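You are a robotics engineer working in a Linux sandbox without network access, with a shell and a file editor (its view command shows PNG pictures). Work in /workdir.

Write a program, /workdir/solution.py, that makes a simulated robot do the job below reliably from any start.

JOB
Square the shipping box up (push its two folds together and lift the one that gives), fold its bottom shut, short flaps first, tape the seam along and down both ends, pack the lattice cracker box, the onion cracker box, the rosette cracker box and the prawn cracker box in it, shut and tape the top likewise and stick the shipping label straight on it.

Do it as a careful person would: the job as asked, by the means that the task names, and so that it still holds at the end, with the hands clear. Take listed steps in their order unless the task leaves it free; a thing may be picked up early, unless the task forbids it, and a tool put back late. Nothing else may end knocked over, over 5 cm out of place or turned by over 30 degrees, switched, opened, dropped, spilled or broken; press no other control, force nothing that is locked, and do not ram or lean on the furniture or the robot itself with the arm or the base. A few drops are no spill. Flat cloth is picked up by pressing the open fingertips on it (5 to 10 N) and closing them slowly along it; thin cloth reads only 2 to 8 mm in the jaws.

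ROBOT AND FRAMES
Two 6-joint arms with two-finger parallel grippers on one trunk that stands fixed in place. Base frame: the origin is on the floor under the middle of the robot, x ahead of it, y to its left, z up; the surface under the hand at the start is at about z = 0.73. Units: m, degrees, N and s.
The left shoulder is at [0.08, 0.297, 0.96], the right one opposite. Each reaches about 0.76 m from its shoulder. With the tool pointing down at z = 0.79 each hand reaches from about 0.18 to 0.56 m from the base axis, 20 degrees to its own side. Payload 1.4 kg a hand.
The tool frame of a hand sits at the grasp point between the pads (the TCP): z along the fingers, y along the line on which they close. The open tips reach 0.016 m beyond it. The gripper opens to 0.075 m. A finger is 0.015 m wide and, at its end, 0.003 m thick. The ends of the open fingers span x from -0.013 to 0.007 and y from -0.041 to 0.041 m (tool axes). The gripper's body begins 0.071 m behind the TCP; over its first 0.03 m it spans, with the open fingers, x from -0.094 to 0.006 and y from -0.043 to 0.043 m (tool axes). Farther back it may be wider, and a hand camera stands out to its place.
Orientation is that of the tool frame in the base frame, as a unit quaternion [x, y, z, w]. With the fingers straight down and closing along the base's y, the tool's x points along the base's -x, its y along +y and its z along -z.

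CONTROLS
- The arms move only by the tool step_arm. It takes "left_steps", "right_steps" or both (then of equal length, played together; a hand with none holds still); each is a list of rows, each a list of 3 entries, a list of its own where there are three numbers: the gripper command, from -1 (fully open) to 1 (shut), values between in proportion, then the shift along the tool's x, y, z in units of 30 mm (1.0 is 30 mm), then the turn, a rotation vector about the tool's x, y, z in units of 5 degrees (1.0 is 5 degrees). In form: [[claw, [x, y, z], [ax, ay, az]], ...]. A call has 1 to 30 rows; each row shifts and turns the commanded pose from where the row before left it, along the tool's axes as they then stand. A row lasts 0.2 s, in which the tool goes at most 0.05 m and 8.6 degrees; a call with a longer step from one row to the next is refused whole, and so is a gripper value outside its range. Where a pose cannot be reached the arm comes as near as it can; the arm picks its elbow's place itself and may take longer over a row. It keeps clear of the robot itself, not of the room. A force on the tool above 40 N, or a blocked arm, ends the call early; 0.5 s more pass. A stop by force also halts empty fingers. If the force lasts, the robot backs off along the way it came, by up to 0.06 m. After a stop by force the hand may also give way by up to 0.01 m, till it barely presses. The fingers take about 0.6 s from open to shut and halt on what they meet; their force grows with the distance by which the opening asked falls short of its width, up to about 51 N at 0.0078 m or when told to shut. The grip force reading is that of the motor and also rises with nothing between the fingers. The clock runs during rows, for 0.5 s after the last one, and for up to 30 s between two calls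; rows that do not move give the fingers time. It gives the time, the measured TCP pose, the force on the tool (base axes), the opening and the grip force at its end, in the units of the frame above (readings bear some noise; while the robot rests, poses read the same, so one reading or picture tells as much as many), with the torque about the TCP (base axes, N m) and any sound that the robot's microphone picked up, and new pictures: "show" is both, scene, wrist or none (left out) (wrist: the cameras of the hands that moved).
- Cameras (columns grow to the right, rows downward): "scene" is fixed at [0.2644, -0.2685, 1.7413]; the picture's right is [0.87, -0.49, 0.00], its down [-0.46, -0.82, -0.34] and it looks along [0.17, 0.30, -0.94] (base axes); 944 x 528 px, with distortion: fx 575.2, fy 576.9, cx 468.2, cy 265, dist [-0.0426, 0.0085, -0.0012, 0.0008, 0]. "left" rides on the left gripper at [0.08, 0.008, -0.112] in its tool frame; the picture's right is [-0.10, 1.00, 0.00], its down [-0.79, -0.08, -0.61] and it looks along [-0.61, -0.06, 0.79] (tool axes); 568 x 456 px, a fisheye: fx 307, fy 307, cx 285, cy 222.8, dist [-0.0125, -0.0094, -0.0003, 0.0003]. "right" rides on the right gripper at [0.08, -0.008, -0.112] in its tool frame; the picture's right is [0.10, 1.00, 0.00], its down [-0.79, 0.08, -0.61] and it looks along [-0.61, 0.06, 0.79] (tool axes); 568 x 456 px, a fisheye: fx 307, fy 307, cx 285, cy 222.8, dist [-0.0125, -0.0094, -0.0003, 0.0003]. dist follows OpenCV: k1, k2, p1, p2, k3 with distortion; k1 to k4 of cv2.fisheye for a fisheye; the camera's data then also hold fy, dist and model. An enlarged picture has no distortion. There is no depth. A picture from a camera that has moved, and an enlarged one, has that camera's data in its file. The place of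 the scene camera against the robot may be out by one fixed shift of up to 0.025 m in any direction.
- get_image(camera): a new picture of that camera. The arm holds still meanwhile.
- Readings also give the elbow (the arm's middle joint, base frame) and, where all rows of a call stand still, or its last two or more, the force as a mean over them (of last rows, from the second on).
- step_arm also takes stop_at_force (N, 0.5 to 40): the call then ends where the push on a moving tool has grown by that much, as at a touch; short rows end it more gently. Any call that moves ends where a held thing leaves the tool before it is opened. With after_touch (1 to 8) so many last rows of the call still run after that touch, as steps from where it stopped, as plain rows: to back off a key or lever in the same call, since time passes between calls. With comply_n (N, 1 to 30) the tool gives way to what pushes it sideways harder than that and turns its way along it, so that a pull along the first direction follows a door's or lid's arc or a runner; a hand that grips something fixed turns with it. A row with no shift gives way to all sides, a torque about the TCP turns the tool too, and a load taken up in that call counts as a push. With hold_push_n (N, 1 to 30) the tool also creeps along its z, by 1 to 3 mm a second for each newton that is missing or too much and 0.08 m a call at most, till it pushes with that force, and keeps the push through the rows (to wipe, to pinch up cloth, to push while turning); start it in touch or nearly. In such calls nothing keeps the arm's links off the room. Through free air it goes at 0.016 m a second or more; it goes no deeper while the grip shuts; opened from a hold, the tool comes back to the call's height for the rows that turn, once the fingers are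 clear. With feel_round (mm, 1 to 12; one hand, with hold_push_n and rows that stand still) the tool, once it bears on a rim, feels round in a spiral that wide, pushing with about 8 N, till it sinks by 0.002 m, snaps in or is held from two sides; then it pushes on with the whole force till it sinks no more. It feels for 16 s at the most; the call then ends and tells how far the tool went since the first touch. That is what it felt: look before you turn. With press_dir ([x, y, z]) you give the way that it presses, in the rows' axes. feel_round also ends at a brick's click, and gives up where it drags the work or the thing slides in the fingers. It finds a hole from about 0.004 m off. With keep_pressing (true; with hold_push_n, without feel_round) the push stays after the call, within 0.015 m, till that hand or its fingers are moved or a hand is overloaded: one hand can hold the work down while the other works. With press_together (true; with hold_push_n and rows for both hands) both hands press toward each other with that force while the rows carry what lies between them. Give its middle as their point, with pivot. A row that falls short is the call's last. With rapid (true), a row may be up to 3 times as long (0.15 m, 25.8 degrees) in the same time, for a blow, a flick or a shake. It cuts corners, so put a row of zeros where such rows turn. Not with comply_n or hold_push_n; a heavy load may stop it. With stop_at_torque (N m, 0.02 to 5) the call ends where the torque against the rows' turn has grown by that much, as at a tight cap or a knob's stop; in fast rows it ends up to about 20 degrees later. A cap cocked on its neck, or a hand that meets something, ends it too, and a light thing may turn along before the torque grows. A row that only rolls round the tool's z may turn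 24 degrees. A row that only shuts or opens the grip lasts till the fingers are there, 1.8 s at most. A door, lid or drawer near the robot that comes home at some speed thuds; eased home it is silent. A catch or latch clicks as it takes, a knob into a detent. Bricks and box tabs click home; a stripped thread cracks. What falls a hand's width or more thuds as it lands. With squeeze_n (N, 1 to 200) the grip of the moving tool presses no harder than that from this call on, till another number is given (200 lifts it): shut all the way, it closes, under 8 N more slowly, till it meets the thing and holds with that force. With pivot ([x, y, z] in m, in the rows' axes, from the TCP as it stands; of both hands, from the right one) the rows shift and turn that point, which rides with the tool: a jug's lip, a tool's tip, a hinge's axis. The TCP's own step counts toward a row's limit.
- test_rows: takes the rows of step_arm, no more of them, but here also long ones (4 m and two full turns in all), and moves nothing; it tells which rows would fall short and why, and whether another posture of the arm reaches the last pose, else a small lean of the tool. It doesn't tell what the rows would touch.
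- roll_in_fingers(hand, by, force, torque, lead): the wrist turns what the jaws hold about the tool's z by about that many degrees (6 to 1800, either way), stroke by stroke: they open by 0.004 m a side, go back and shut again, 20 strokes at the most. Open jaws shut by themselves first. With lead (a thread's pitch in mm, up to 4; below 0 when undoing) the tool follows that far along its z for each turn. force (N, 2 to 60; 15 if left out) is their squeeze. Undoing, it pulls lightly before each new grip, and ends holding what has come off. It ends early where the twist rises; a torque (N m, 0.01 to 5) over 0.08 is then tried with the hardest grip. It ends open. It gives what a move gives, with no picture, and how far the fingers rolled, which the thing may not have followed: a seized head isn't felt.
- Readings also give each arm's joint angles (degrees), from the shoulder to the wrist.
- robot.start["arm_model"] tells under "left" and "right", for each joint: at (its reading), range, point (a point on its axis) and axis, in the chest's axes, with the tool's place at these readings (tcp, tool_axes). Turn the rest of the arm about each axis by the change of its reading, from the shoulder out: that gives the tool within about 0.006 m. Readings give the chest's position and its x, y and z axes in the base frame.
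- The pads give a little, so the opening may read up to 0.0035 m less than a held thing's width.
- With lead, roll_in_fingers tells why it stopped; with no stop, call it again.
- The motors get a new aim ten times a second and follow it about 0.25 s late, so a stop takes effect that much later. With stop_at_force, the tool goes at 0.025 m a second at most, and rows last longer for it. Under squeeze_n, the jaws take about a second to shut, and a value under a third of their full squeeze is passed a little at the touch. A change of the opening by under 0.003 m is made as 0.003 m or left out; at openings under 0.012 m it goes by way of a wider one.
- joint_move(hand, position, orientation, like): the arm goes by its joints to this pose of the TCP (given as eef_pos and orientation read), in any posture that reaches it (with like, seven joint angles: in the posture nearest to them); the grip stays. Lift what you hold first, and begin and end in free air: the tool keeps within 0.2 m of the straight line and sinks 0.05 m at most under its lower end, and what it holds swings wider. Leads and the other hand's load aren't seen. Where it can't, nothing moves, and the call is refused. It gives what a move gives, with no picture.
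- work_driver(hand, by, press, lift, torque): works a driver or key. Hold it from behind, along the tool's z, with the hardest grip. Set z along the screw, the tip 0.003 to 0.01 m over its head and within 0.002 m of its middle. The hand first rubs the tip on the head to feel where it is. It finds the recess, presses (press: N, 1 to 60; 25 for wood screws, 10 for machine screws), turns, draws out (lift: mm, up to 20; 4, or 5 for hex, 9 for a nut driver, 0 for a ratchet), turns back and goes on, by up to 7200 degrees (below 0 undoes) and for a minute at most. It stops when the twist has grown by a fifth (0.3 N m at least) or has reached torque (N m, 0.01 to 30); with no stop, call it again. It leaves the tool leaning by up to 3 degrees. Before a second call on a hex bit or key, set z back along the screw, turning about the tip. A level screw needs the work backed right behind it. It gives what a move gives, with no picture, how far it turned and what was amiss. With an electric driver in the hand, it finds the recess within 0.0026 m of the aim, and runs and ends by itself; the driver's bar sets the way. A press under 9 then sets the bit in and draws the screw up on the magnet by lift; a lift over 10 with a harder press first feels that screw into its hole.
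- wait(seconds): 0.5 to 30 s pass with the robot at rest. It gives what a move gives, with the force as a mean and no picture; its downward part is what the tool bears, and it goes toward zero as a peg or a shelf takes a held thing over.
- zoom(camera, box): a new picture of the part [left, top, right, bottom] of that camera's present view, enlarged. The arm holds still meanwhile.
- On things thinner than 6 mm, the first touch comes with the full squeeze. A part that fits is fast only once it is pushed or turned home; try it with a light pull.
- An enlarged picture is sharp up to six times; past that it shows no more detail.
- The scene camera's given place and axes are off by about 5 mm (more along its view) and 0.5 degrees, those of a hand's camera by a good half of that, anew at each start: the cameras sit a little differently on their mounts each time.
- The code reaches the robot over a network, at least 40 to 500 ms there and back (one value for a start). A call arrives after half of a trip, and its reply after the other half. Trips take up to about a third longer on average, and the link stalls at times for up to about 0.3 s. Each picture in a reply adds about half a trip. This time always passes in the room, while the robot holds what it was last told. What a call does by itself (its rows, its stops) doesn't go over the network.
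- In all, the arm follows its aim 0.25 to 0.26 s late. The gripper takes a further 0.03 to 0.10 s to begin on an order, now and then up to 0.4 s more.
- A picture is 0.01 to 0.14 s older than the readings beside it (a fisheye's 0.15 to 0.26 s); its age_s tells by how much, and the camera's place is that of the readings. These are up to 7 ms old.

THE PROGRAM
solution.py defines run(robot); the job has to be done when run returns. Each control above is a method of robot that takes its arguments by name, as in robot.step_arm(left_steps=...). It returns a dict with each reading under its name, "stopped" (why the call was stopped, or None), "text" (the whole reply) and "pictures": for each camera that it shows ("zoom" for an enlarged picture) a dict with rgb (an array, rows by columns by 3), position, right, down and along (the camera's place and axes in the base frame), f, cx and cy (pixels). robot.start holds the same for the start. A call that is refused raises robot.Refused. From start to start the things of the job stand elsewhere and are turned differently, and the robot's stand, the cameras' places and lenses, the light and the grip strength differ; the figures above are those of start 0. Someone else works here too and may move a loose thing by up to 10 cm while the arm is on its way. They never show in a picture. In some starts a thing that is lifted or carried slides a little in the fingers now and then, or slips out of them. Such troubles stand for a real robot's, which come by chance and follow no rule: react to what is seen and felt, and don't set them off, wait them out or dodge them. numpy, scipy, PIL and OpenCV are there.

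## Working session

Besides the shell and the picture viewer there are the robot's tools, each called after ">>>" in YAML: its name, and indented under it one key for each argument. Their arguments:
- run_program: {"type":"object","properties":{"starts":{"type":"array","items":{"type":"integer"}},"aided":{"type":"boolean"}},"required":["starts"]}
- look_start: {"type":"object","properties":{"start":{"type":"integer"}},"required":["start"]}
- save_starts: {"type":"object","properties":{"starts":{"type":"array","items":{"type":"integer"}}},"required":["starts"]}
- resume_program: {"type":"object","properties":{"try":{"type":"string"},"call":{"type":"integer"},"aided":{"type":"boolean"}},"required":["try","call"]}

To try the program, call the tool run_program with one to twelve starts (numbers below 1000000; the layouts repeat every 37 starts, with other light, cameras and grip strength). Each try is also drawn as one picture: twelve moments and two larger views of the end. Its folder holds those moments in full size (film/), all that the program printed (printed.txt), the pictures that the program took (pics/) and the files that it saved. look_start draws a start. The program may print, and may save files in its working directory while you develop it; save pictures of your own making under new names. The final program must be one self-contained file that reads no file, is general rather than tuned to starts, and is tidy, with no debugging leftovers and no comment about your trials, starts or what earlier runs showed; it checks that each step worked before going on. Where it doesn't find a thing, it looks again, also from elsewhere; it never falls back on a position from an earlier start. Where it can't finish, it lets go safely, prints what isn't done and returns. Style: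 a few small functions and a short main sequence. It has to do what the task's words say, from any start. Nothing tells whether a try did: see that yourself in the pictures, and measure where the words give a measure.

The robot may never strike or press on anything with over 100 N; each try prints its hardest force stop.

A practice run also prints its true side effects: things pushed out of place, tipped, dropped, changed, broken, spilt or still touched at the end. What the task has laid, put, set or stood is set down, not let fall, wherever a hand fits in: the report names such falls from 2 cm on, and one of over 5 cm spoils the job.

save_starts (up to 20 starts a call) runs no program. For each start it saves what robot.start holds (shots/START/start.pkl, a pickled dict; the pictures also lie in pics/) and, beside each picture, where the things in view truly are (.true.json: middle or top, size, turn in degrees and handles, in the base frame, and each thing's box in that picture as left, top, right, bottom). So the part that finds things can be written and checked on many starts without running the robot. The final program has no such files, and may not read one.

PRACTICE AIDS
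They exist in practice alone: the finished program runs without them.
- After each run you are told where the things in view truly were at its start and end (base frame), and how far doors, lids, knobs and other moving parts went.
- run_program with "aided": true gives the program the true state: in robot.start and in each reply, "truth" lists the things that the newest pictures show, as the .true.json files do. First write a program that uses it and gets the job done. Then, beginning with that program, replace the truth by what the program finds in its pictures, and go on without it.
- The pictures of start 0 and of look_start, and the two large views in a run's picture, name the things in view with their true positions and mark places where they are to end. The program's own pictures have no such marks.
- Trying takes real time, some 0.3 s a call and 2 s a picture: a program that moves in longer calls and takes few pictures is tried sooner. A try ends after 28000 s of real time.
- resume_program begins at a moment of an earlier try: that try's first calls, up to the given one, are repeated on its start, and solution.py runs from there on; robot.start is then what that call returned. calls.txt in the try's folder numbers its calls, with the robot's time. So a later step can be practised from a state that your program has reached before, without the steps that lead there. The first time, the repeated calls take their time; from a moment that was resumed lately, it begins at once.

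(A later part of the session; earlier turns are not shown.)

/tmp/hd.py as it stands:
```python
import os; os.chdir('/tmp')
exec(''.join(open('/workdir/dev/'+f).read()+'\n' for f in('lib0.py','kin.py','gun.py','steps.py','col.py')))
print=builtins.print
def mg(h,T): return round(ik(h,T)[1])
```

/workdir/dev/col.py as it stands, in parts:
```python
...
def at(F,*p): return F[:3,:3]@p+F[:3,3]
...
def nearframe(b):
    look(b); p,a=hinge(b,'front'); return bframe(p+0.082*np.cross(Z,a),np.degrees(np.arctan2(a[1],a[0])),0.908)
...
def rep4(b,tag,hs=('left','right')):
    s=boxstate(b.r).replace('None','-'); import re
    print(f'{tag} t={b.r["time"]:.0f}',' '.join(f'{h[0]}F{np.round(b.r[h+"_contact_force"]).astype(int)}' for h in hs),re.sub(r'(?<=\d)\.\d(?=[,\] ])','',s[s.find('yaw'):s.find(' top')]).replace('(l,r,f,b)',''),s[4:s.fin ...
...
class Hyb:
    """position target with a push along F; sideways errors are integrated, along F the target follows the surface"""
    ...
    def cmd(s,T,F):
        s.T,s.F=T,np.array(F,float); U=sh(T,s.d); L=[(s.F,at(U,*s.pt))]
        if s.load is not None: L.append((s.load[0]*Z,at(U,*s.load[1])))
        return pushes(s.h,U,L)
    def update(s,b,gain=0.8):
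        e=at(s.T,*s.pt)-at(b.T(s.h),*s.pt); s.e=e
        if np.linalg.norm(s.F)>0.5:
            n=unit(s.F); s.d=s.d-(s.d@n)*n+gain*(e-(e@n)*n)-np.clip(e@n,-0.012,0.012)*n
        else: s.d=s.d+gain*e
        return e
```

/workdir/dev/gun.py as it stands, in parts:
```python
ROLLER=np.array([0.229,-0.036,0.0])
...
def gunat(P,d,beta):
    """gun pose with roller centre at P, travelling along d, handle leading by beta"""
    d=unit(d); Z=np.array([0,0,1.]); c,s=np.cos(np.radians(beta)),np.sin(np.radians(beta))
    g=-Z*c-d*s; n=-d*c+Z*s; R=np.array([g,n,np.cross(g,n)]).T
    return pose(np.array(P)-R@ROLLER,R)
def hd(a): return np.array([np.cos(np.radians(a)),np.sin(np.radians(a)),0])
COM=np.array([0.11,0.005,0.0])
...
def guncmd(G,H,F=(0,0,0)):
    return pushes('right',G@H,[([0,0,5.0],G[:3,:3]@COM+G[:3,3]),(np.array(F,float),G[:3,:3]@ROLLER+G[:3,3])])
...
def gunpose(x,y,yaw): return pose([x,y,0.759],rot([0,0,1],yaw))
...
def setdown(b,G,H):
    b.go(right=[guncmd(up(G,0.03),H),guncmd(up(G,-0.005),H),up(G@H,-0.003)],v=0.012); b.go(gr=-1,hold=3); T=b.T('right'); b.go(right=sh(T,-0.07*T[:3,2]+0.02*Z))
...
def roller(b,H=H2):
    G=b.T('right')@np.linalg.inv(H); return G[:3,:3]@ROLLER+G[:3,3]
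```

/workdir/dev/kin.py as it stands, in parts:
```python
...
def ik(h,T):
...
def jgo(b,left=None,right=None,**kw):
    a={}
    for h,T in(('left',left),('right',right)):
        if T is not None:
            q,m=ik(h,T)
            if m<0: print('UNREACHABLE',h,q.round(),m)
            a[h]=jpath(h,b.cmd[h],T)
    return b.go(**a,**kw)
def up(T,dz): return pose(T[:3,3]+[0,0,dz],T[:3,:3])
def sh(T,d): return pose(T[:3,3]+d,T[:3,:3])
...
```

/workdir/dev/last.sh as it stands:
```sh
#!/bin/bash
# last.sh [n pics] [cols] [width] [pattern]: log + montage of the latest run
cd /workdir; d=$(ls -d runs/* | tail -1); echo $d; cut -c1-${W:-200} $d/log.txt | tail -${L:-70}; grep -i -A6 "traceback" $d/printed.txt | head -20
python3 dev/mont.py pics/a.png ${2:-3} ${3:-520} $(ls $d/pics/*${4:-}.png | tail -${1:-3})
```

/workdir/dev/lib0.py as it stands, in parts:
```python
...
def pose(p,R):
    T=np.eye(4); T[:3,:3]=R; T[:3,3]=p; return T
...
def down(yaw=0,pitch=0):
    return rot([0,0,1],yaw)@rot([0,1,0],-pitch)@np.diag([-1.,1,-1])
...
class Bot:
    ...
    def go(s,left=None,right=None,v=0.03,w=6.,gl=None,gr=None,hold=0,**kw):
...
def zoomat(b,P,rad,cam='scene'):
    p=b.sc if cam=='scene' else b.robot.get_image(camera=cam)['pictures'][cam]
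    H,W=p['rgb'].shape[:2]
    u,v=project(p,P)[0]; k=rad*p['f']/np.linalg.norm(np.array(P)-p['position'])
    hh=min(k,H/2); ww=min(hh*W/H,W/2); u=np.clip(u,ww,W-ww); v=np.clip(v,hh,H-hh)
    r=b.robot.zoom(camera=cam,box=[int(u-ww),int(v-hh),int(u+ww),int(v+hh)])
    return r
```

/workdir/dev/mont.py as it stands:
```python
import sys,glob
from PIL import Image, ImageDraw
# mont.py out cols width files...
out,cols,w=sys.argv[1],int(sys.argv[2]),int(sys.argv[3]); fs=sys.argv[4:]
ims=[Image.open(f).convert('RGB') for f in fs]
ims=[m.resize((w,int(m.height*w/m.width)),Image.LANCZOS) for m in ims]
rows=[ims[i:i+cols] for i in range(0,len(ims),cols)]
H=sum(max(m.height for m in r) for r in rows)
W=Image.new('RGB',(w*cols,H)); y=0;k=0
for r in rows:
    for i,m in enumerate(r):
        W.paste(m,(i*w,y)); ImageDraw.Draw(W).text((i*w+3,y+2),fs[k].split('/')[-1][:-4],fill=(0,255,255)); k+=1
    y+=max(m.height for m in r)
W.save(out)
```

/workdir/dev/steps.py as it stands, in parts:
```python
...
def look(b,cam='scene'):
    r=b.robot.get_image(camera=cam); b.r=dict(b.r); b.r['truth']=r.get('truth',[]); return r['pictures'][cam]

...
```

```bash
cd /workdir && W=260 dev/last.sh 1; d=$(ls -d runs/* | tail -1); python3 dev/mont.py pics/a.png 3 500 $(ls $d/pics/*left.png | tail -5) $(ls $d/pics/*zoom.png | tail -1)
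```

```text
runs/056_start25
off [ 4. -3.  8.]  t=311 lF[ 2 -2  0] rF[ 0 -2  7] yaw -72 tilt 90 wall 87 bot [91, 93, 90, 89] [0.381, -0.117, 0.861] 
-0.025,0.012 [-19.  -7.  10.]  t=317 lF[ 0 -1  2] rF[ 0 -1  1] yaw -72 tilt 90 wall 87 bot [91, 93, 90, 89] [0.383, -0.116, 0.861] 
-0.05,0.012 [-48.  -5.  11.]  t=320 lF[ 0 -1  1] rF[ 0 -2  0] yaw -72 tilt 90 wall 87 bot [91, 93, 90, 89] [0.383, -0.116, 0.861] 
-0.075,0.012 [-75.  -4.  12.]  t=323 lF[1 1 1] rF[-1 -3 -2] yaw -72 tilt 90 wall 87 bot [91, 93, 90, 89] [0.384, -0.116, 0.861] 
-0.1,0.012 [-99.  -5.  10.]  t=326 lF[0 0 1] rF[-1 -3  4] yaw -72 tilt 90 wall 87 bot [91, 93, 90, 89] [0.382, -0.111, 0.865] 
-0.135,0.015 [-137.   -1.   19.]  t=330 lF[ 0 -1  1] rF[-1 -5 -4] yaw -72 tilt 90 wall 87 bot [91, -, 90, 89] [0.385, -0.117, 0.861] 
-0.135,-0.02 [-141.    0.  -14.]  t=332 lF[0 0 1] rF[ 1  2 -2] yaw -72 tilt 90 wall 87 bot [91, 93, 90, 89] [0.385, -0.117, 0.861] 
-0.135,-0.06 [-140.   -2.  -59.]  t=334 lF[1 0 0] rF[ 0 -1 -3] yaw -72 tilt 90 wall 87 bot [91, 93, 90, 89] [0.385, -0.117, 0.861] 
-0.135,-0.06 [-142.    0.  -60.]  t=337 lF[0 0 0] rF[ 0  1 -4] yaw -72 tilt 90 wall 87 bot [91, 93, 90, 89] [0.385, -0.117, 0.861] 
-0.18,0.06 [-175.   -5.   60.]  t=342 lF[ 0 -1  1] rF[-1 -3 -5] yaw -72 tilt 90 wall 87 bot [91, -, 90, 89] [0.385, -0.118, 0.861] 
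0,0.1 [  1.   3. 101.]  t=351 lF[-1  0  0] rF[ 1  2 -4] yaw -72 tilt 90 wall 87 bot [91, 93, 90, 89] [0.385, -0.118, 0.861] 
0.25,0.1 [248. -12.  96.]  t=360 lF[1 0 0] rF[ 0  1 -5] yaw -72 tilt 90 wall 87 bot [91, 93, -, 89] [0.385, -0.118, 0.861] 
```

View /workdir/pics/a.png

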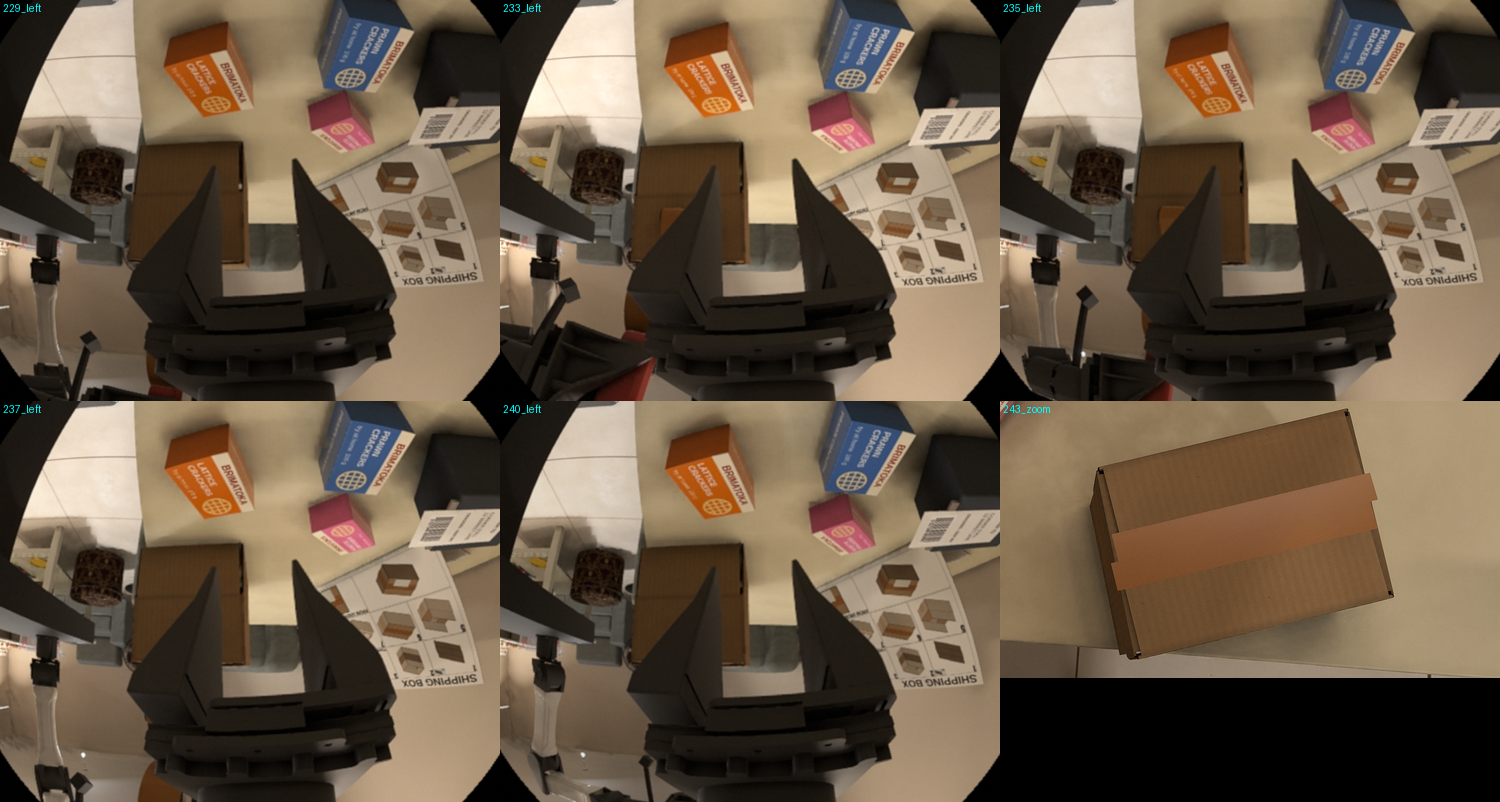

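```bash
cd /workdir
cat > dev/e27.py <<'EOF'
def run(robot):
    b=Bot(robot,'053_start25'); B=nearframe(b); a=B[:3,0]; Hi=np.linalg.inv(H2)
    R=Hyb('right',at(Hi,*ROLLER),(5.0,at(Hi,*COM)))
    def rp(tag): rep4(b,f'{tag} {((roller(b)-B[:3,3])@B[:3,:3]*1000).round()} {[l for l in b.r["text"].split(chr(10)) if "sound" in l or "heard" in l or "micro" in l]}',['right'])
    def mv(x,z,be,fa,fz,c=-0.004,**k): b.go(right=R.cmd(gunat(at(B,x,c,z),-a,be)@H2,fa*a+fz*Z),v=0.01,show='scene',**k); R.update(b,0.5); rp(f'{x},{z}')
    print([k for k in b.r if 'left' not in k and 'right' not in k])
    mv(0.0,0.012,5,0,-8)
    T=b.T('left'); b.go(left=[T,up(T,0.03),sh(T,0.06*Z-0.08*a)],v=0.015,show='scene'); rp('off')
    V=pose([0.42,0.27,0.88],down(-72,40)); jgo(b,left=V,gl=-1)
    for x,be,f in((-0.035,15,-2),(-0.07,30,-1),(-0.1,45,-5)): mv(x,0.012,be,0,f)
    mv(-0.135,0.02,55,0,0); mv(-0.13,-0.005,55,0,0)
    for x,z in((-0.118,-0.01),(-0.113,-0.025),(-0.108,-0.04),(-0.103,-0.058)): mv(x,z,55,0,0)
    mv(-0.103,-0.058,25,0,0); mv(-0.16,-0.02,25,0,0); mv(-0.16,0.06,15,0,0); look(b,'left')
    mv(0.2,0.08,0,0,0); zoomat(b,at(B,0,0,0),0.12)
    G2=gunpose(0.46,-0.46,58); jgo(b,right=guncmd(up(G2,0.15),H2),w=4); setdown(b,G2,H2)
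    jgo(b,right=pose([0.5,-0.33,0.9],down(70,35))); look(b,'right')
EOF
dev/mk.sh dev/lib0.py dev/kin.py dev/gun.py dev/steps.py dev/col.py dev/e27.py; tail -2 runs/053_start25/calls.txt; python3 - <<'EOF'
exec(open('/tmp/hd.py').read())
print(ik('right',pose([0.5,-0.33,0.9],down(70,35))),ik('right',guncmd(up(gunpose(0.46,-0.46,58),0.15),H2)))
EOF
```

```text
173 302.4 s step_arm
174 302.9 s zoom
(array([-11.5643,  35.1168,  77.9313,  61.087 ,  55.4329, -79.738 ]), np.float64(26.913031987249184)) (array([-24.5936,  34.8417,  73.915 ,  67.6523,  80.3063,  97.4617]), np.float64(20.34771007394629))
```

```bash
cd /workdir; ls; cat dev/e27.py
```

```text
dev
lay.py
pics
runs
shots
solution.py
start0
def run(robot):
    b=Bot(robot,'053_start25'); B=nearframe(b); a=B[:3,0]; Hi=np.linalg.inv(H2)
    R=Hyb('right',at(Hi,*ROLLER),(5.0,at(Hi,*COM)))
    def rp(tag): rep4(b,f'{tag} {((roller(b)-B[:3,3])@B[:3,:3]*1000).round()} {[l for l in b.r["text"].split(chr(10)) if "sound" in l or "heard" in l or "micro" in l]}',['right'])
    def mv(x,z,be,fa,fz,c=-0.004,**k): b.go(right=R.cmd(gunat(at(B,x,c,z),-a,be)@H2,fa*a+fz*Z),v=0.01,show='scene',**k); R.update(b,0.5); rp(f'{x},{z}')
    print([k for k in b.r if 'left' not in k and 'right' not in k])
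    mv(0.0,0.012,5,0,-8)
    T=b.T('left'); b.go(left=[T,up(T,0.03),sh(T,0.06*Z-0.08*a)],v=0.015,show='scene'); rp('off')
    V=pose([0.42,0.27,0.88],down(-72,40)); jgo(b,left=V,gl=-1)
    for x,be,f in((-0.035,15,-2),(-0.07,30,-1),(-0.1,45,-5)): mv(x,0.012,be,0,f)
    mv(-0.135,0.02,55,0,0); mv(-0.13,-0.005,55,0,0)
    for x,z in((-0.118,-0.01),(-0.113,-0.025),(-0.108,-0.04),(-0.103,-0.058)): mv(x,z,55,0,0)
    mv(-0.103,-0.058,25,0,0); mv(-0.16,-0.02,25,0,0); mv(-0.16,0.06,15,0,0); look(b,'left')
    mv(0.2,0.08,0,0,0); zoomat(b,at(B,0,0,0),0.12)
    G2=gunpose(0.46,-0.46,58); jgo(b,right=guncmd(up(G2,0.15),H2),w=4); setdown(b,G2,H2)
    jgo(b,right=pose([0.5,-0.33,0.9],down(70,35))); look(b,'right')
```

```bash
cd /workdir; cat dev/lib0.py dev/kin.py dev/gun.py dev/steps.py
```

```text
import numpy as np, cv2, json, pickle
from scipy.spatial.transform import Rotation as Rot
from PIL import Image
np.set_printoptions(precision=4,suppress=True,linewidth=200)
def unit(v):
    v=np.asarray(v,float); return v/np.linalg.norm(v)
def rot(axis,deg): return Rot.from_rotvec(unit(axis)*np.radians(deg)).as_matrix()
def pose(p,R):
    T=np.eye(4); T[:3,:3]=R; T[:3,3]=p; return T
def frame(z,x):
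    z=unit(z); y=unit(np.cross(z,x)); return np.array([np.cross(y,z),y,z]).T
def down(yaw=0,pitch=0):
    return rot([0,0,1],yaw)@rot([0,1,0],-pitch)@np.diag([-1.,1,-1])
def lerp(A,B,s):
    w=Rot.from_matrix(A[:3,:3].T@B[:3,:3]).as_rotvec()
    return pose(A[:3,3]*(1-s)+B[:3,3]*s,A[:3,:3]@Rot.from_rotvec(w*s).as_matrix())
def gap(A,B):
    return np.linalg.norm(A[:3,3]-B[:3,3]),np.degrees(Rot.from_matrix(A[:3,:3].T@B[:3,:3]).magnitude())
def measured(r,h): return pose(r[h+'_eef_pos'],Rot.from_quat(r[h+'_orientation']).as_matrix())
def tr(r,name):
    for t in r.get('truth',[]):
        if t['name']==name: return t
class Bot:
    def __init__(s,robot,resume=None):
        s.robot=robot; s.r=robot.start; s.hist={}
        if resume:
            H=pickle.load(open(f'/workdir/runs/{resume}/cmds.pkl','rb')); s.hist=H
            t=max(k for k in H if k<=s.r['time']+1e-6); s.cmd,s.grip=H[t]; s.hist={k:v for k,v in H.items() if k<=t}
            s.cmd=dict(s.cmd); s.grip=dict(s.grip)
            s.sc=robot.get_image(camera='scene')['pictures']['scene']; return
        s.sc=robot.get_image(camera='scene')['pictures']['scene']
        s.cmd={h:measured(s.r,h) for h in('left','right')}
        s.grip={h:(-1. if s.r[h+'_grip_width']>0.07 else 1.) for h in('left','right')}
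    def T(s,h): return measured(s.r,h)
    def go(s,left=None,right=None,v=0.03,w=6.,gl=None,gr=None,hold=0,**kw):
        paths={h:([p] if isinstance(p,np.ndarray) else list(p)) for h,p in(('left',left),('right',right)) if p is not None}
        for h,g in(('left',gl),('right',gr)):
            if g is not None:
                s.grip[h]=g
                if h not in paths: paths[h]=[s.cmd[h]]*max([1]+[len(p) for p in paths.values()])
        n=len(next(iter(paths.values()))); seq={h:[s.cmd[h]] for h in paths}
        for i in range(n):
            m=1
            for h in paths:
                d,a=gap(seq[h][-1],paths[h][i]); m=max(m,int(np.ceil(d/v-1e-6)),int(np.ceil(a/w-1e-6)))
            for h in paths:
                A=seq[h][-1]; seq[h]+=[within(h,lerp(A,paths[h][i],(k+1)/m)) for k in range(m)]
        for h in paths: seq[h]+=[seq[h][-1]]*hold
        N=len(seq[h])-1
        for a in range(0,N,30):
            b=min(N,a+30); args={}
            for h in paths:
                rows=[]
                for k in range(a,b):
                    D=np.linalg.inv(seq[h][k])@seq[h][k+1]
                    rows.append([float(s.grip[h]),(D[:3,3]/0.03).tolist(),(np.degrees(Rot.from_matrix(D[:3,:3]).as_rotvec())/5).tolist()])
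                args[h+'_steps']=rows
            k2=dict(kw)
            if b<N: k2.pop('show',None)
            s.r=s.robot.step_arm(**args,**k2)
            for h in paths: s.cmd[h]=seq[h][b]
            if s.r['stopped']:
                print('STOPPED',s.r['stopped'])
                for h in paths: s.cmd[h]=s.T(h)
                break
        s.hist[s.r['time']]=(dict(s.cmd),dict(s.grip)); pickle.dump(s.hist,open('cmds.pkl','wb'))
        if 'short' in s.r['text']: print('SHORT',[l for l in s.r['text'].split('\n') if 'short' in l])
        return s.r
    def rep(s,tag=''):
        o=f'{tag} t={s.r["time"]} n={s.robot._n-1}'
        for h in('left','right'):
            T=s.T(h); e=(T[:3,3]-s.cmd[h][:3,3])*1000; a=np.degrees(Rot.from_matrix(T[:3,:3]@s.cmd[h][:3,:3].T).as_rotvec())
            o+=f'\n   {h[0]} p={T[:3,3].round(3)} e={e.round(1)} a={a.round(1)} F={s.r[h+"_contact_force"]} w={s.r[h+"_grip_width"]} q={np.round(s.r[h+"_joint angles"]).astype(int)[[0,1,3,4,5,6]]}'
        print(o)
import builtins
_log=open('log.txt','w') if __name__!='__main__' or True else None
def print(*a,**k):
    builtins.print(*a,**k,file=_log); _log.flush()
def camR(p): 
    u,_,v=np.linalg.svd(np.array([p['right'],p['down'],p['along']],float).T); return u@v
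def project(p,P,R=None,t=None):
    R=camR(p) if R is None else R; t=np.array(p['position']) if t is None else t
    q=(np.atleast_2d(P)-t)@R
    f=p['f']; fy=p.get('fy',f); m=p.get('model')
    if m=='fisheye':
        r=np.hypot(q[:,0],q[:,1])+1e-12; th=np.arctan2(r,q[:,2]); k=p['dist']
        d=th*(1+k[0]*th**2+k[1]*th**4+k[2]*th**6+k[3]*th**8)
        x,y=q[:,0]/r*d,q[:,1]/r*d
    else:
        x,y=q[:,0]/q[:,2],q[:,1]/q[:,2]
        if m=='radial':
            k1,k2,p1,p2,k3=p['dist']; r2=x*x+y*y; s=1+k1*r2+k2*r2**2+k3*r2**3
            x,y=x*s+2*p1*x*y+p2*(r2+2*x*x), y*s+p1*(r2+2*y*y)+2*p2*x*y
    return np.c_[p['cx']+f*x,p['cy']+fy*y]
def zoomat(b,P,rad,cam='scene'):
    p=b.sc if cam=='scene' else b.robot.get_image(camera=cam)['pictures'][cam]
    H,W=p['rgb'].shape[:2]
    u,v=project(p,P)[0]; k=rad*p['f']/np.linalg.norm(np.array(P)-p['position'])
    hh=min(k,H/2); ww=min(hh*W/H,W/2); u=np.clip(u,ww,W-ww); v=np.clip(v,hh,H-hh)
    r=b.robot.zoom(camera=cam,box=[int(u-ww),int(v-hh),int(u+ww),int(v+hh)])
    return r
LIM=np.array([[-148,148],[-88,118],[2,175],[-88,88],[2,178],[-118,118]],float)
SIDE={'left':1.,'right':-1.}
def fk(h,q,links=False):
    s=SIDE[h]; q=np.asarray(q,float)
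    R=rot([0,0,1],-s*q[0]); p=np.array([0.06,0.3*s,0.96])+R@[0.02,0,0]; pts=[p]
    R=R@rot([0,1,0],q[1]); p=p+R@[0,0,0.264]; pts.append(p)
    R=R@rot([0,1,0],q[2]); p=p+R@[-0.06,0,0.245]; pts.append(p)
    R=R@rot([0,1,0],q[3]); p=p+R@[0,0,0.074]; pts.append(p)
    R=R@rot([1,0,0],-s*(q[4]-90))@rot([0,0,1],-s*q[5]); p=p+R@[0.044,0,0.1665]
    return (pose(p,R),pts) if links else pose(p,R)
def ik(h,T):
    s=SIDE[h]; R=T[:3,:3]; W=T[:3,3]-R@[0.044,0,0.1665]-[0.06,0.3*s,0.96]
    az=np.degrees(np.arctan2(W[1],W[0])); A=rot([0,0,1],az); M=A.T@R
    ph=np.arctan2(M[0,2],M[2,2]); ph=ph+2*np.pi*(ph<-np.pi/4)
    yaw=np.degrees(np.arcsin(np.clip(-M[1,2],-1,1)))
    N=(rot([0,1,0],np.degrees(ph))@rot([1,0,0],yaw)).T@M
    roll=np.degrees(np.arctan2(N[1,0],N[0,0]))
    r=np.hypot(W[0],W[1])-0.02-0.074*np.sin(ph); z=W[2]-0.074*np.cos(ph)
    a,b=0.264,np.hypot(0.06,0.245); c=(r*r+z*z-a*a-b*b)/(2*a*b)
    e=np.arccos(np.clip(c,-1,1)); q2=np.degrees(np.arctan2(r,z)-np.arctan2(b*np.sin(e),a+b*np.cos(e)))
    q3=np.degrees(e+np.arctan2(0.06,0.245))
    q=np.array([-s*az,q2,q3,np.degrees(ph)-q2-q3,90-s*yaw,-s*roll])
    m=min((q-LIM[:,0]).min(),(LIM[:,1]-q).min(),np.degrees(e)-15 if c<1 else -15-100*(c-1))
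    return q,m
def joints(r,h): return np.array(r[h+'_joint angles'])[[0,1,3,4,5,6]]
def jpath(h,A,B,n=8):
    qa,qb=ik(h,A)[0],ik(h,B)[0]
    return [fk(h,qa+(qb-qa)*(k+1)/n) for k in range(n-1)]+[B]
def jgo(b,left=None,right=None,**kw):
    a={}
    for h,T in(('left',left),('right',right)):
        if T is not None:
            q,m=ik(h,T)
            if m<0: print('UNREACHABLE',h,q.round(),m)
            a[h]=jpath(h,b.cmd[h],T)
    return b.go(**a,**kw)
def up(T,dz): return pose(T[:3,3]+[0,0,dz],T[:3,:3])
def sh(T,d): return pose(T[:3,3]+d,T[:3,:3])
def tip(p,R,o=(-0.003,0,0.016)): return pose(np.array(p)-R@o,R)
def boxstate(r):
    o=[]
    for t in r.get('truth',[]):
        if t['name']=='shipping box': o.append(f"box {t['centre']} yaw {t['yaw']} tilt {t['tilt']}")
        elif 'now' in t: o.append(f"{''.join(w[0] for w in t['name'].split()[2:])}={t['now']}")
    return ' '.join(sorted(o))
KP=np.array([80,80,80,10,10,10.])
def jac(h,q):
    T=fk(h,q); J=np.zeros((6,6))
    for i in range(6):
        d=np.zeros(6); d[i]=0.01; U=fk(h,q+d)
        J[:3,i]=(U[:3,3]-T[:3,3])/np.radians(0.01); J[3:,i]=Rot.from_matrix(U[:3,:3]@T[:3,:3].T).as_rotvec()/np.radians(0.01)
    return J
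def push(h,T,F,at=None):
    q=ik(h,T)[0]; F=np.array(F,float); M=np.zeros(3) if at is None else np.cross(np.array(at)-T[:3,3],F)
    return fk(h,q+np.degrees(jac(h,q).T@np.r_[F,M]/KP))
def dq(b,h):
    q=joints(b.r,h); d=ik(h,b.cmd[h])[0]-q
    tau=jac(h,q).T@np.r_[b.r[h+'_contact_force'],b.r[h+'_ft_torque']]
    print('   dq',h,d.round(1),'tau',tau.round(2),'kp',(-tau/np.radians(d)).round(0))
def flatframe(r):
    i=tr(r,'shipping box inside'); R=rot([0,0,1],i['yaw'])
    return pose(np.r_[i['top'][:2],0.73]+R@[0.08,0.045,0],R)
def lean(toward,tilt,roll):
    """fingers down, leaning so the tips point toward the heading (deg) by tilt; roll = heading of tool -x"""
    return rot([np.sin(np.radians(toward)),-np.cos(np.radians(toward)),0],tilt)@down(roll)
def boxframe(r):
    t=tr(r,'shipping box'); return pose([t['centre'][0],t['centre'][1],0.73],rot([0,0,1],t['yaw']))
def boxstate(r):
    o={};s=''
    for t in r.get('truth',[]):
        if t['name']=='shipping box': s=f"box {t['centre']} yaw {t['yaw']} tilt {t['tilt']}"
        elif 'now' in t: o[''.join(w[0] for w in t['name'].split()[2:])]=t['now']
    w=o.get('lw',o.get('rw',180-o.get('bw',np.nan)))
    return f"{s} wall {w} bot(l,r,f,b) {[o.get(k+'bf') for k in 'lrfb']} top {[o.get(k+'tf') for k in 'lrfb']}"
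def rep2(b,tag,hs=('left','right')):
    o=f'{tag} t={b.r["time"]}'
    for h in hs:
        T=b.T(h); o+=f' | {h[0]} {T[:3,3].round(3)} e={((T[:3,3]-b.cmd[h][:3,3])*1000).round().astype(int)} F={np.round(b.r[h+"_contact_force"]).astype(int)} w={b.r[h+"_grip_width"]*1000:.0f}'
    print(o+'\n     '+boxstate(b.r))
def sync(b,h,T):
    q=ik(h,T)[0]
    b.r=b.robot.joint_move(hand=h,position=T[:3,3].tolist(),orientation=Rot.from_matrix(T[:3,:3]).as_quat().tolist(),like=[q[0],q[1],0,q[2],q[3],q[4],q[5]]); b.cmd[h]=T

def within(h,T):
    q,m=ik(h,T)
    if m>1: return T
    assert m>-12,('unreachable',h,q.round(),m)
    print('  clamp',h,q.round(),round(m))
    q[2]=max(q[2],30); return fk(h,np.clip(q,LIM[:,0]+1,LIM[:,1]-1))
def gap2grip(w): return 1-2*w/0.075
ROLLER=np.array([0.229,-0.036,0.0])
def gunframe(r):
    t=tr(r,'red tape gun'); R=rot([0,0,1],t['yaw'])
    return pose(np.r_[t['centre'][:2],0.759]+R@[-0.0934,-0.017,0],R)
def gunat(P,d,beta):
    """gun pose with roller centre at P, travelling along d, handle leading by beta"""
    d=unit(d); Z=np.array([0,0,1.]); c,s=np.cos(np.radians(beta)),np.sin(np.radians(beta))
    g=-Z*c-d*s; n=-d*c+Z*s; R=np.array([g,n,np.cross(g,n)]).T
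    return pose(np.array(P)-R@ROLLER,R)
def hd(a): return np.array([np.cos(np.radians(a)),np.sin(np.radians(a)),0])
COM=np.array([0.11,0.005,0.0])
def pushes(h,T,loads):
    q=ik(h,T)[0]; W=np.zeros(6)
    for F,at in loads: W+=np.r_[F,np.cross(np.array(at)-T[:3,3],F)]
    return fk(h,q+np.degrees(jac(h,q).T@W/KP))
def guncmd(G,H,F=(0,0,0)):
    return pushes('right',G@H,[([0,0,5.0],G[:3,:3]@COM+G[:3,3]),(np.array(F,float),G[:3,:3]@ROLLER+G[:3,3])])
def others(r):
    known=('shipping box','cracker','label','leaflet','card')
    return [{k:v for k,v in t.items() if k not in('size','box')} for t in r.get('truth',[]) if not any(k in t['name'] for k in known)]
def grep(b,H,tag):
    G=b.T('right')@np.linalg.inv(H); t=tr(b.r,'red tape gun')
    print(tag,'t',b.r['time'],'roller',(G[:3,:3]@ROLLER+G[:3,3]).round(3),'g',G[:3,0].round(2),'up',G[:3,2].round(2),'F',b.r['right_contact_force'],'w',b.r['right_grip_width'],t and (t['centre'],t['yaw'],t['tilt']),[o for o in others(b.r) if o['name']!='red tape gun'], b.r.get('sound',''))
H1=pose([0.025,0,-0.004],down(0,40)); H2=pose([0.04,0,-0.004],down(180,-6))
def gunpose(x,y,yaw): return pose([x,y,0.759],rot([0,0,1],yaw))
def grab(b,G,H):
    T=G@H; A=sh(T,-0.07*T[:3,2]); jgo(b,right=up(A,0.04),gr=-1); b.go(right=[A,up(T,0.003)],v=0.02); servo(b,right=T,n=2,tol=0.003)
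    b.go(gr=1,hold=3); print('grab',b.r['right_grip_width'],err(b,dict(right=T)))
def setdown(b,G,H):
    b.go(right=[guncmd(up(G,0.03),H),guncmd(up(G,-0.005),H),up(G@H,-0.003)],v=0.012); b.go(gr=-1,hold=3); T=b.T('right'); b.go(right=sh(T,-0.07*T[:3,2]+0.02*Z))
def regrip(b,G,G2):
    grab(b,G,H1); b.go(right=guncmd(up(G,0.05),H1),v=0.012); jgo(b,right=guncmd(up(G2,0.05),H1),w=4); setdown(b,G2,H1); look(b)
    grab(b,G2,H2); b.go(right=guncmd(up(G2,0.15),H2),v=0.012,show='scene')
def roller(b,H=H2):
    G=b.T('right')@np.linalg.inv(H); return G[:3,:3]@ROLLER+G[:3,3]
Z=np.array([0,0,1.])
def fl(r,n):
    t=tr(r,'shipping box '+n+' flap'); return np.array(t['pivot']),unit(t['axis'])
def rep3(b,tag,hs=('left','right')):
    o=f'{tag} t={b.r["time"]}'
    for h in hs:
        T=b.T(h); o+=f' {h[0]}{T[:3,3].round(3)} F{np.round(b.r[h+"_contact_force"]).astype(int)}'
    s=boxstate(b.r).replace('None','-').replace('(l,r,f,b)','')
    import re; print(o,re.sub(r'(?<=\d)\.\d(?=[,\] ])','',s[s.find('yaw'):]),s[4:s.find('yaw')])
def wall(b):
    for n in('left wall','right wall'):
        t=tr(b.r,'shipping box '+n)
        if t: return t['now']
    t=tr(b.r,'shipping box back wall'); return 180-t['now']
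def open_box(b):
    F=flatframe(b.robot.start); yaw=tr(b.robot.start,'shipping box inside')['yaw']
    P=lambda *p: F[:3,:3]@p+F[:3,3]; V=lambda *p: F[:3,:3]@p; u=V(1,0,0)
    RL=lean(yaw,18,yaw+90); RR=lean(yaw+180,14,yaw+90)
    L=tip(P(-0.212,0,0),RL); R=tip(P(0.22,0,0),RR)
    jgo(b,left=up(L,0.06),right=up(R,0.06),gl=1,gr=1)
    b.go(left=up(L,-0.014),right=up(R,-0.014),v=0.015)
    L[:3,3]=b.T('left')[:3,3]; z0=b.T('right')[2,3]; R[2,3]=z0
    pin=lambda f: push('left',L,V(0.9*f,0,-6))
    b.go(left=[pin(0),pin(3)],right=[up(R,0.008),sh(R,V(-0.075,0,0.006))],v=0.012)
    R[:2,3]=b.T('right')[:2,3]; bias=b.T('right')[2,3]-z0-0.006
    print("z0",L[2,3],z0)
    for hover in(0.007,0.005,0.009,0.003,0.006,0.008):
        for k in range(4):
            C=up(R,hover-bias); b.go(left=[pin(0),pin(3)],right=[sh(C,0.016*u),push('right',C,-4*u)],v=0.012)
            e=b.T('right')[2,3]-z0-hover; bias+=e
            if abs(e)<0.001: break
        R[:2,3]=b.T('right')[:2,3]
        S=[(10,0),(12,0.025),(26,0.03),(24,0.07)]
        b.go(left=[pin(f) for f,z in S],right=[push('right',up(R,z+hover),-f*u) for f,z in S],v=0.008)
        d=(R[:3,3]-b.T('right')[:3,3])@u; print('hover',hover,k,'e %.4f'%e,'in %.3f'%d,'wall',wall(b),b.r['right_contact_force'])
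        if d>0.025: break
        b.go(left=[pin(12),pin(3)],right=[push('right',up(R,hover),-12*u),up(R,hover)],v=0.015)
    def arc(a):
        t=np.radians(a); return sh(R,V(0.162*(np.cos(t)-1),0,0.162*np.sin(t)))
    b.go(left=[pin(4)]*2,right=[push('right',arc(a),-4*u) for a in(55,75)],v=0.015); rep3(b,'open')
    b.go(right=[arc(a) for a in(60,45,28)],v=0.02)
    b.go(right=sh(b.cmd['right'],V(0.03,0,0.05)),left=sh(L,V(-0.02,0,0.1)),v=0.015)
    jgo(b,left=pose([0.3,0.25,0.97],down(0,20)),right=pose([0.25,-0.4,0.97],down(0,20)))
    look(b); rep3(b,'rest'); assert wall(b)>12
def margin(h,Ts): return min(ik(h,T)[1] for T in Ts)
def flapframe(p,ex,ez): return pose(p,frame(ez,ex))

def look(b,cam='scene'):
    r=b.robot.get_image(camera=cam); b.r=dict(b.r); b.r['truth']=r.get('truth',[]); return r['pictures'][cam]

def flaps(b,k='bottom'):
    o=''
    for n in('left','right','front','back'):
        t=tr(b.r,f'shipping box {n} {k} flap')
        if t: o+=f" {n[0]}:{t['pivot']}"
    return o
def wrist(T): return T[:3,3]-T[:3,:3]@[0.044,0,0.1665]
def stand_up(b,at=(0.47,-0.04)):
    h='left'; p,u=fl(b.r,'back bottom'); u=unit([u[0],u[1],0]); v=np.cross(Z,u); psi=40; c=np.radians(30)
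    HE=pose([0.04,0,-0.062],rot([0,1,0],-psi)); ez=v*np.cos(c)-Z*np.sin(c)
    T=flapframe(p-0.08*v+0.08*ez,-u,ez)@HE; A=sh(T,-0.045*v+0.008*Z); E=flapframe([*at,0.95],[-1,0,0],[0,0,-1])@HE
    jgo(b,left=up(A,0.08),gl=-0.7); b.go(left=[A,T],v=0.015); rep3(b,'at',[h])
    b.go(left=up(T,0.005),gl=1,hold=5,squeeze_n=6); rep3(b,'pinch',[h]); print(b.r['left_grip_width'])
    U=sh(T,0.12*Z+0.02*v-0.03*u); b.go(left=U,v=0.012); rep3(b,'lift',[h]); print(b.r['left_grip_width'])
    b.go(left=U,hold=3,squeeze_n=200,show='both'); print(b.r['left_grip_width'])
    M=lerp(U,E,0.45); M[2,3]=E[2,3]+0.01
    b.go(left=M,v=0.015,w=4,show='scene'); rep3(b,'up',[h])
    b.go(left=E,v=0.015,w=5,hold=3,show='scene'); rep3(b,'turned',[h]); print(flaps(b))
    b.go(left=up(E,-0.04),v=0.01,show='both'); rep3(b,'down',[h]); print(flaps(b))
```

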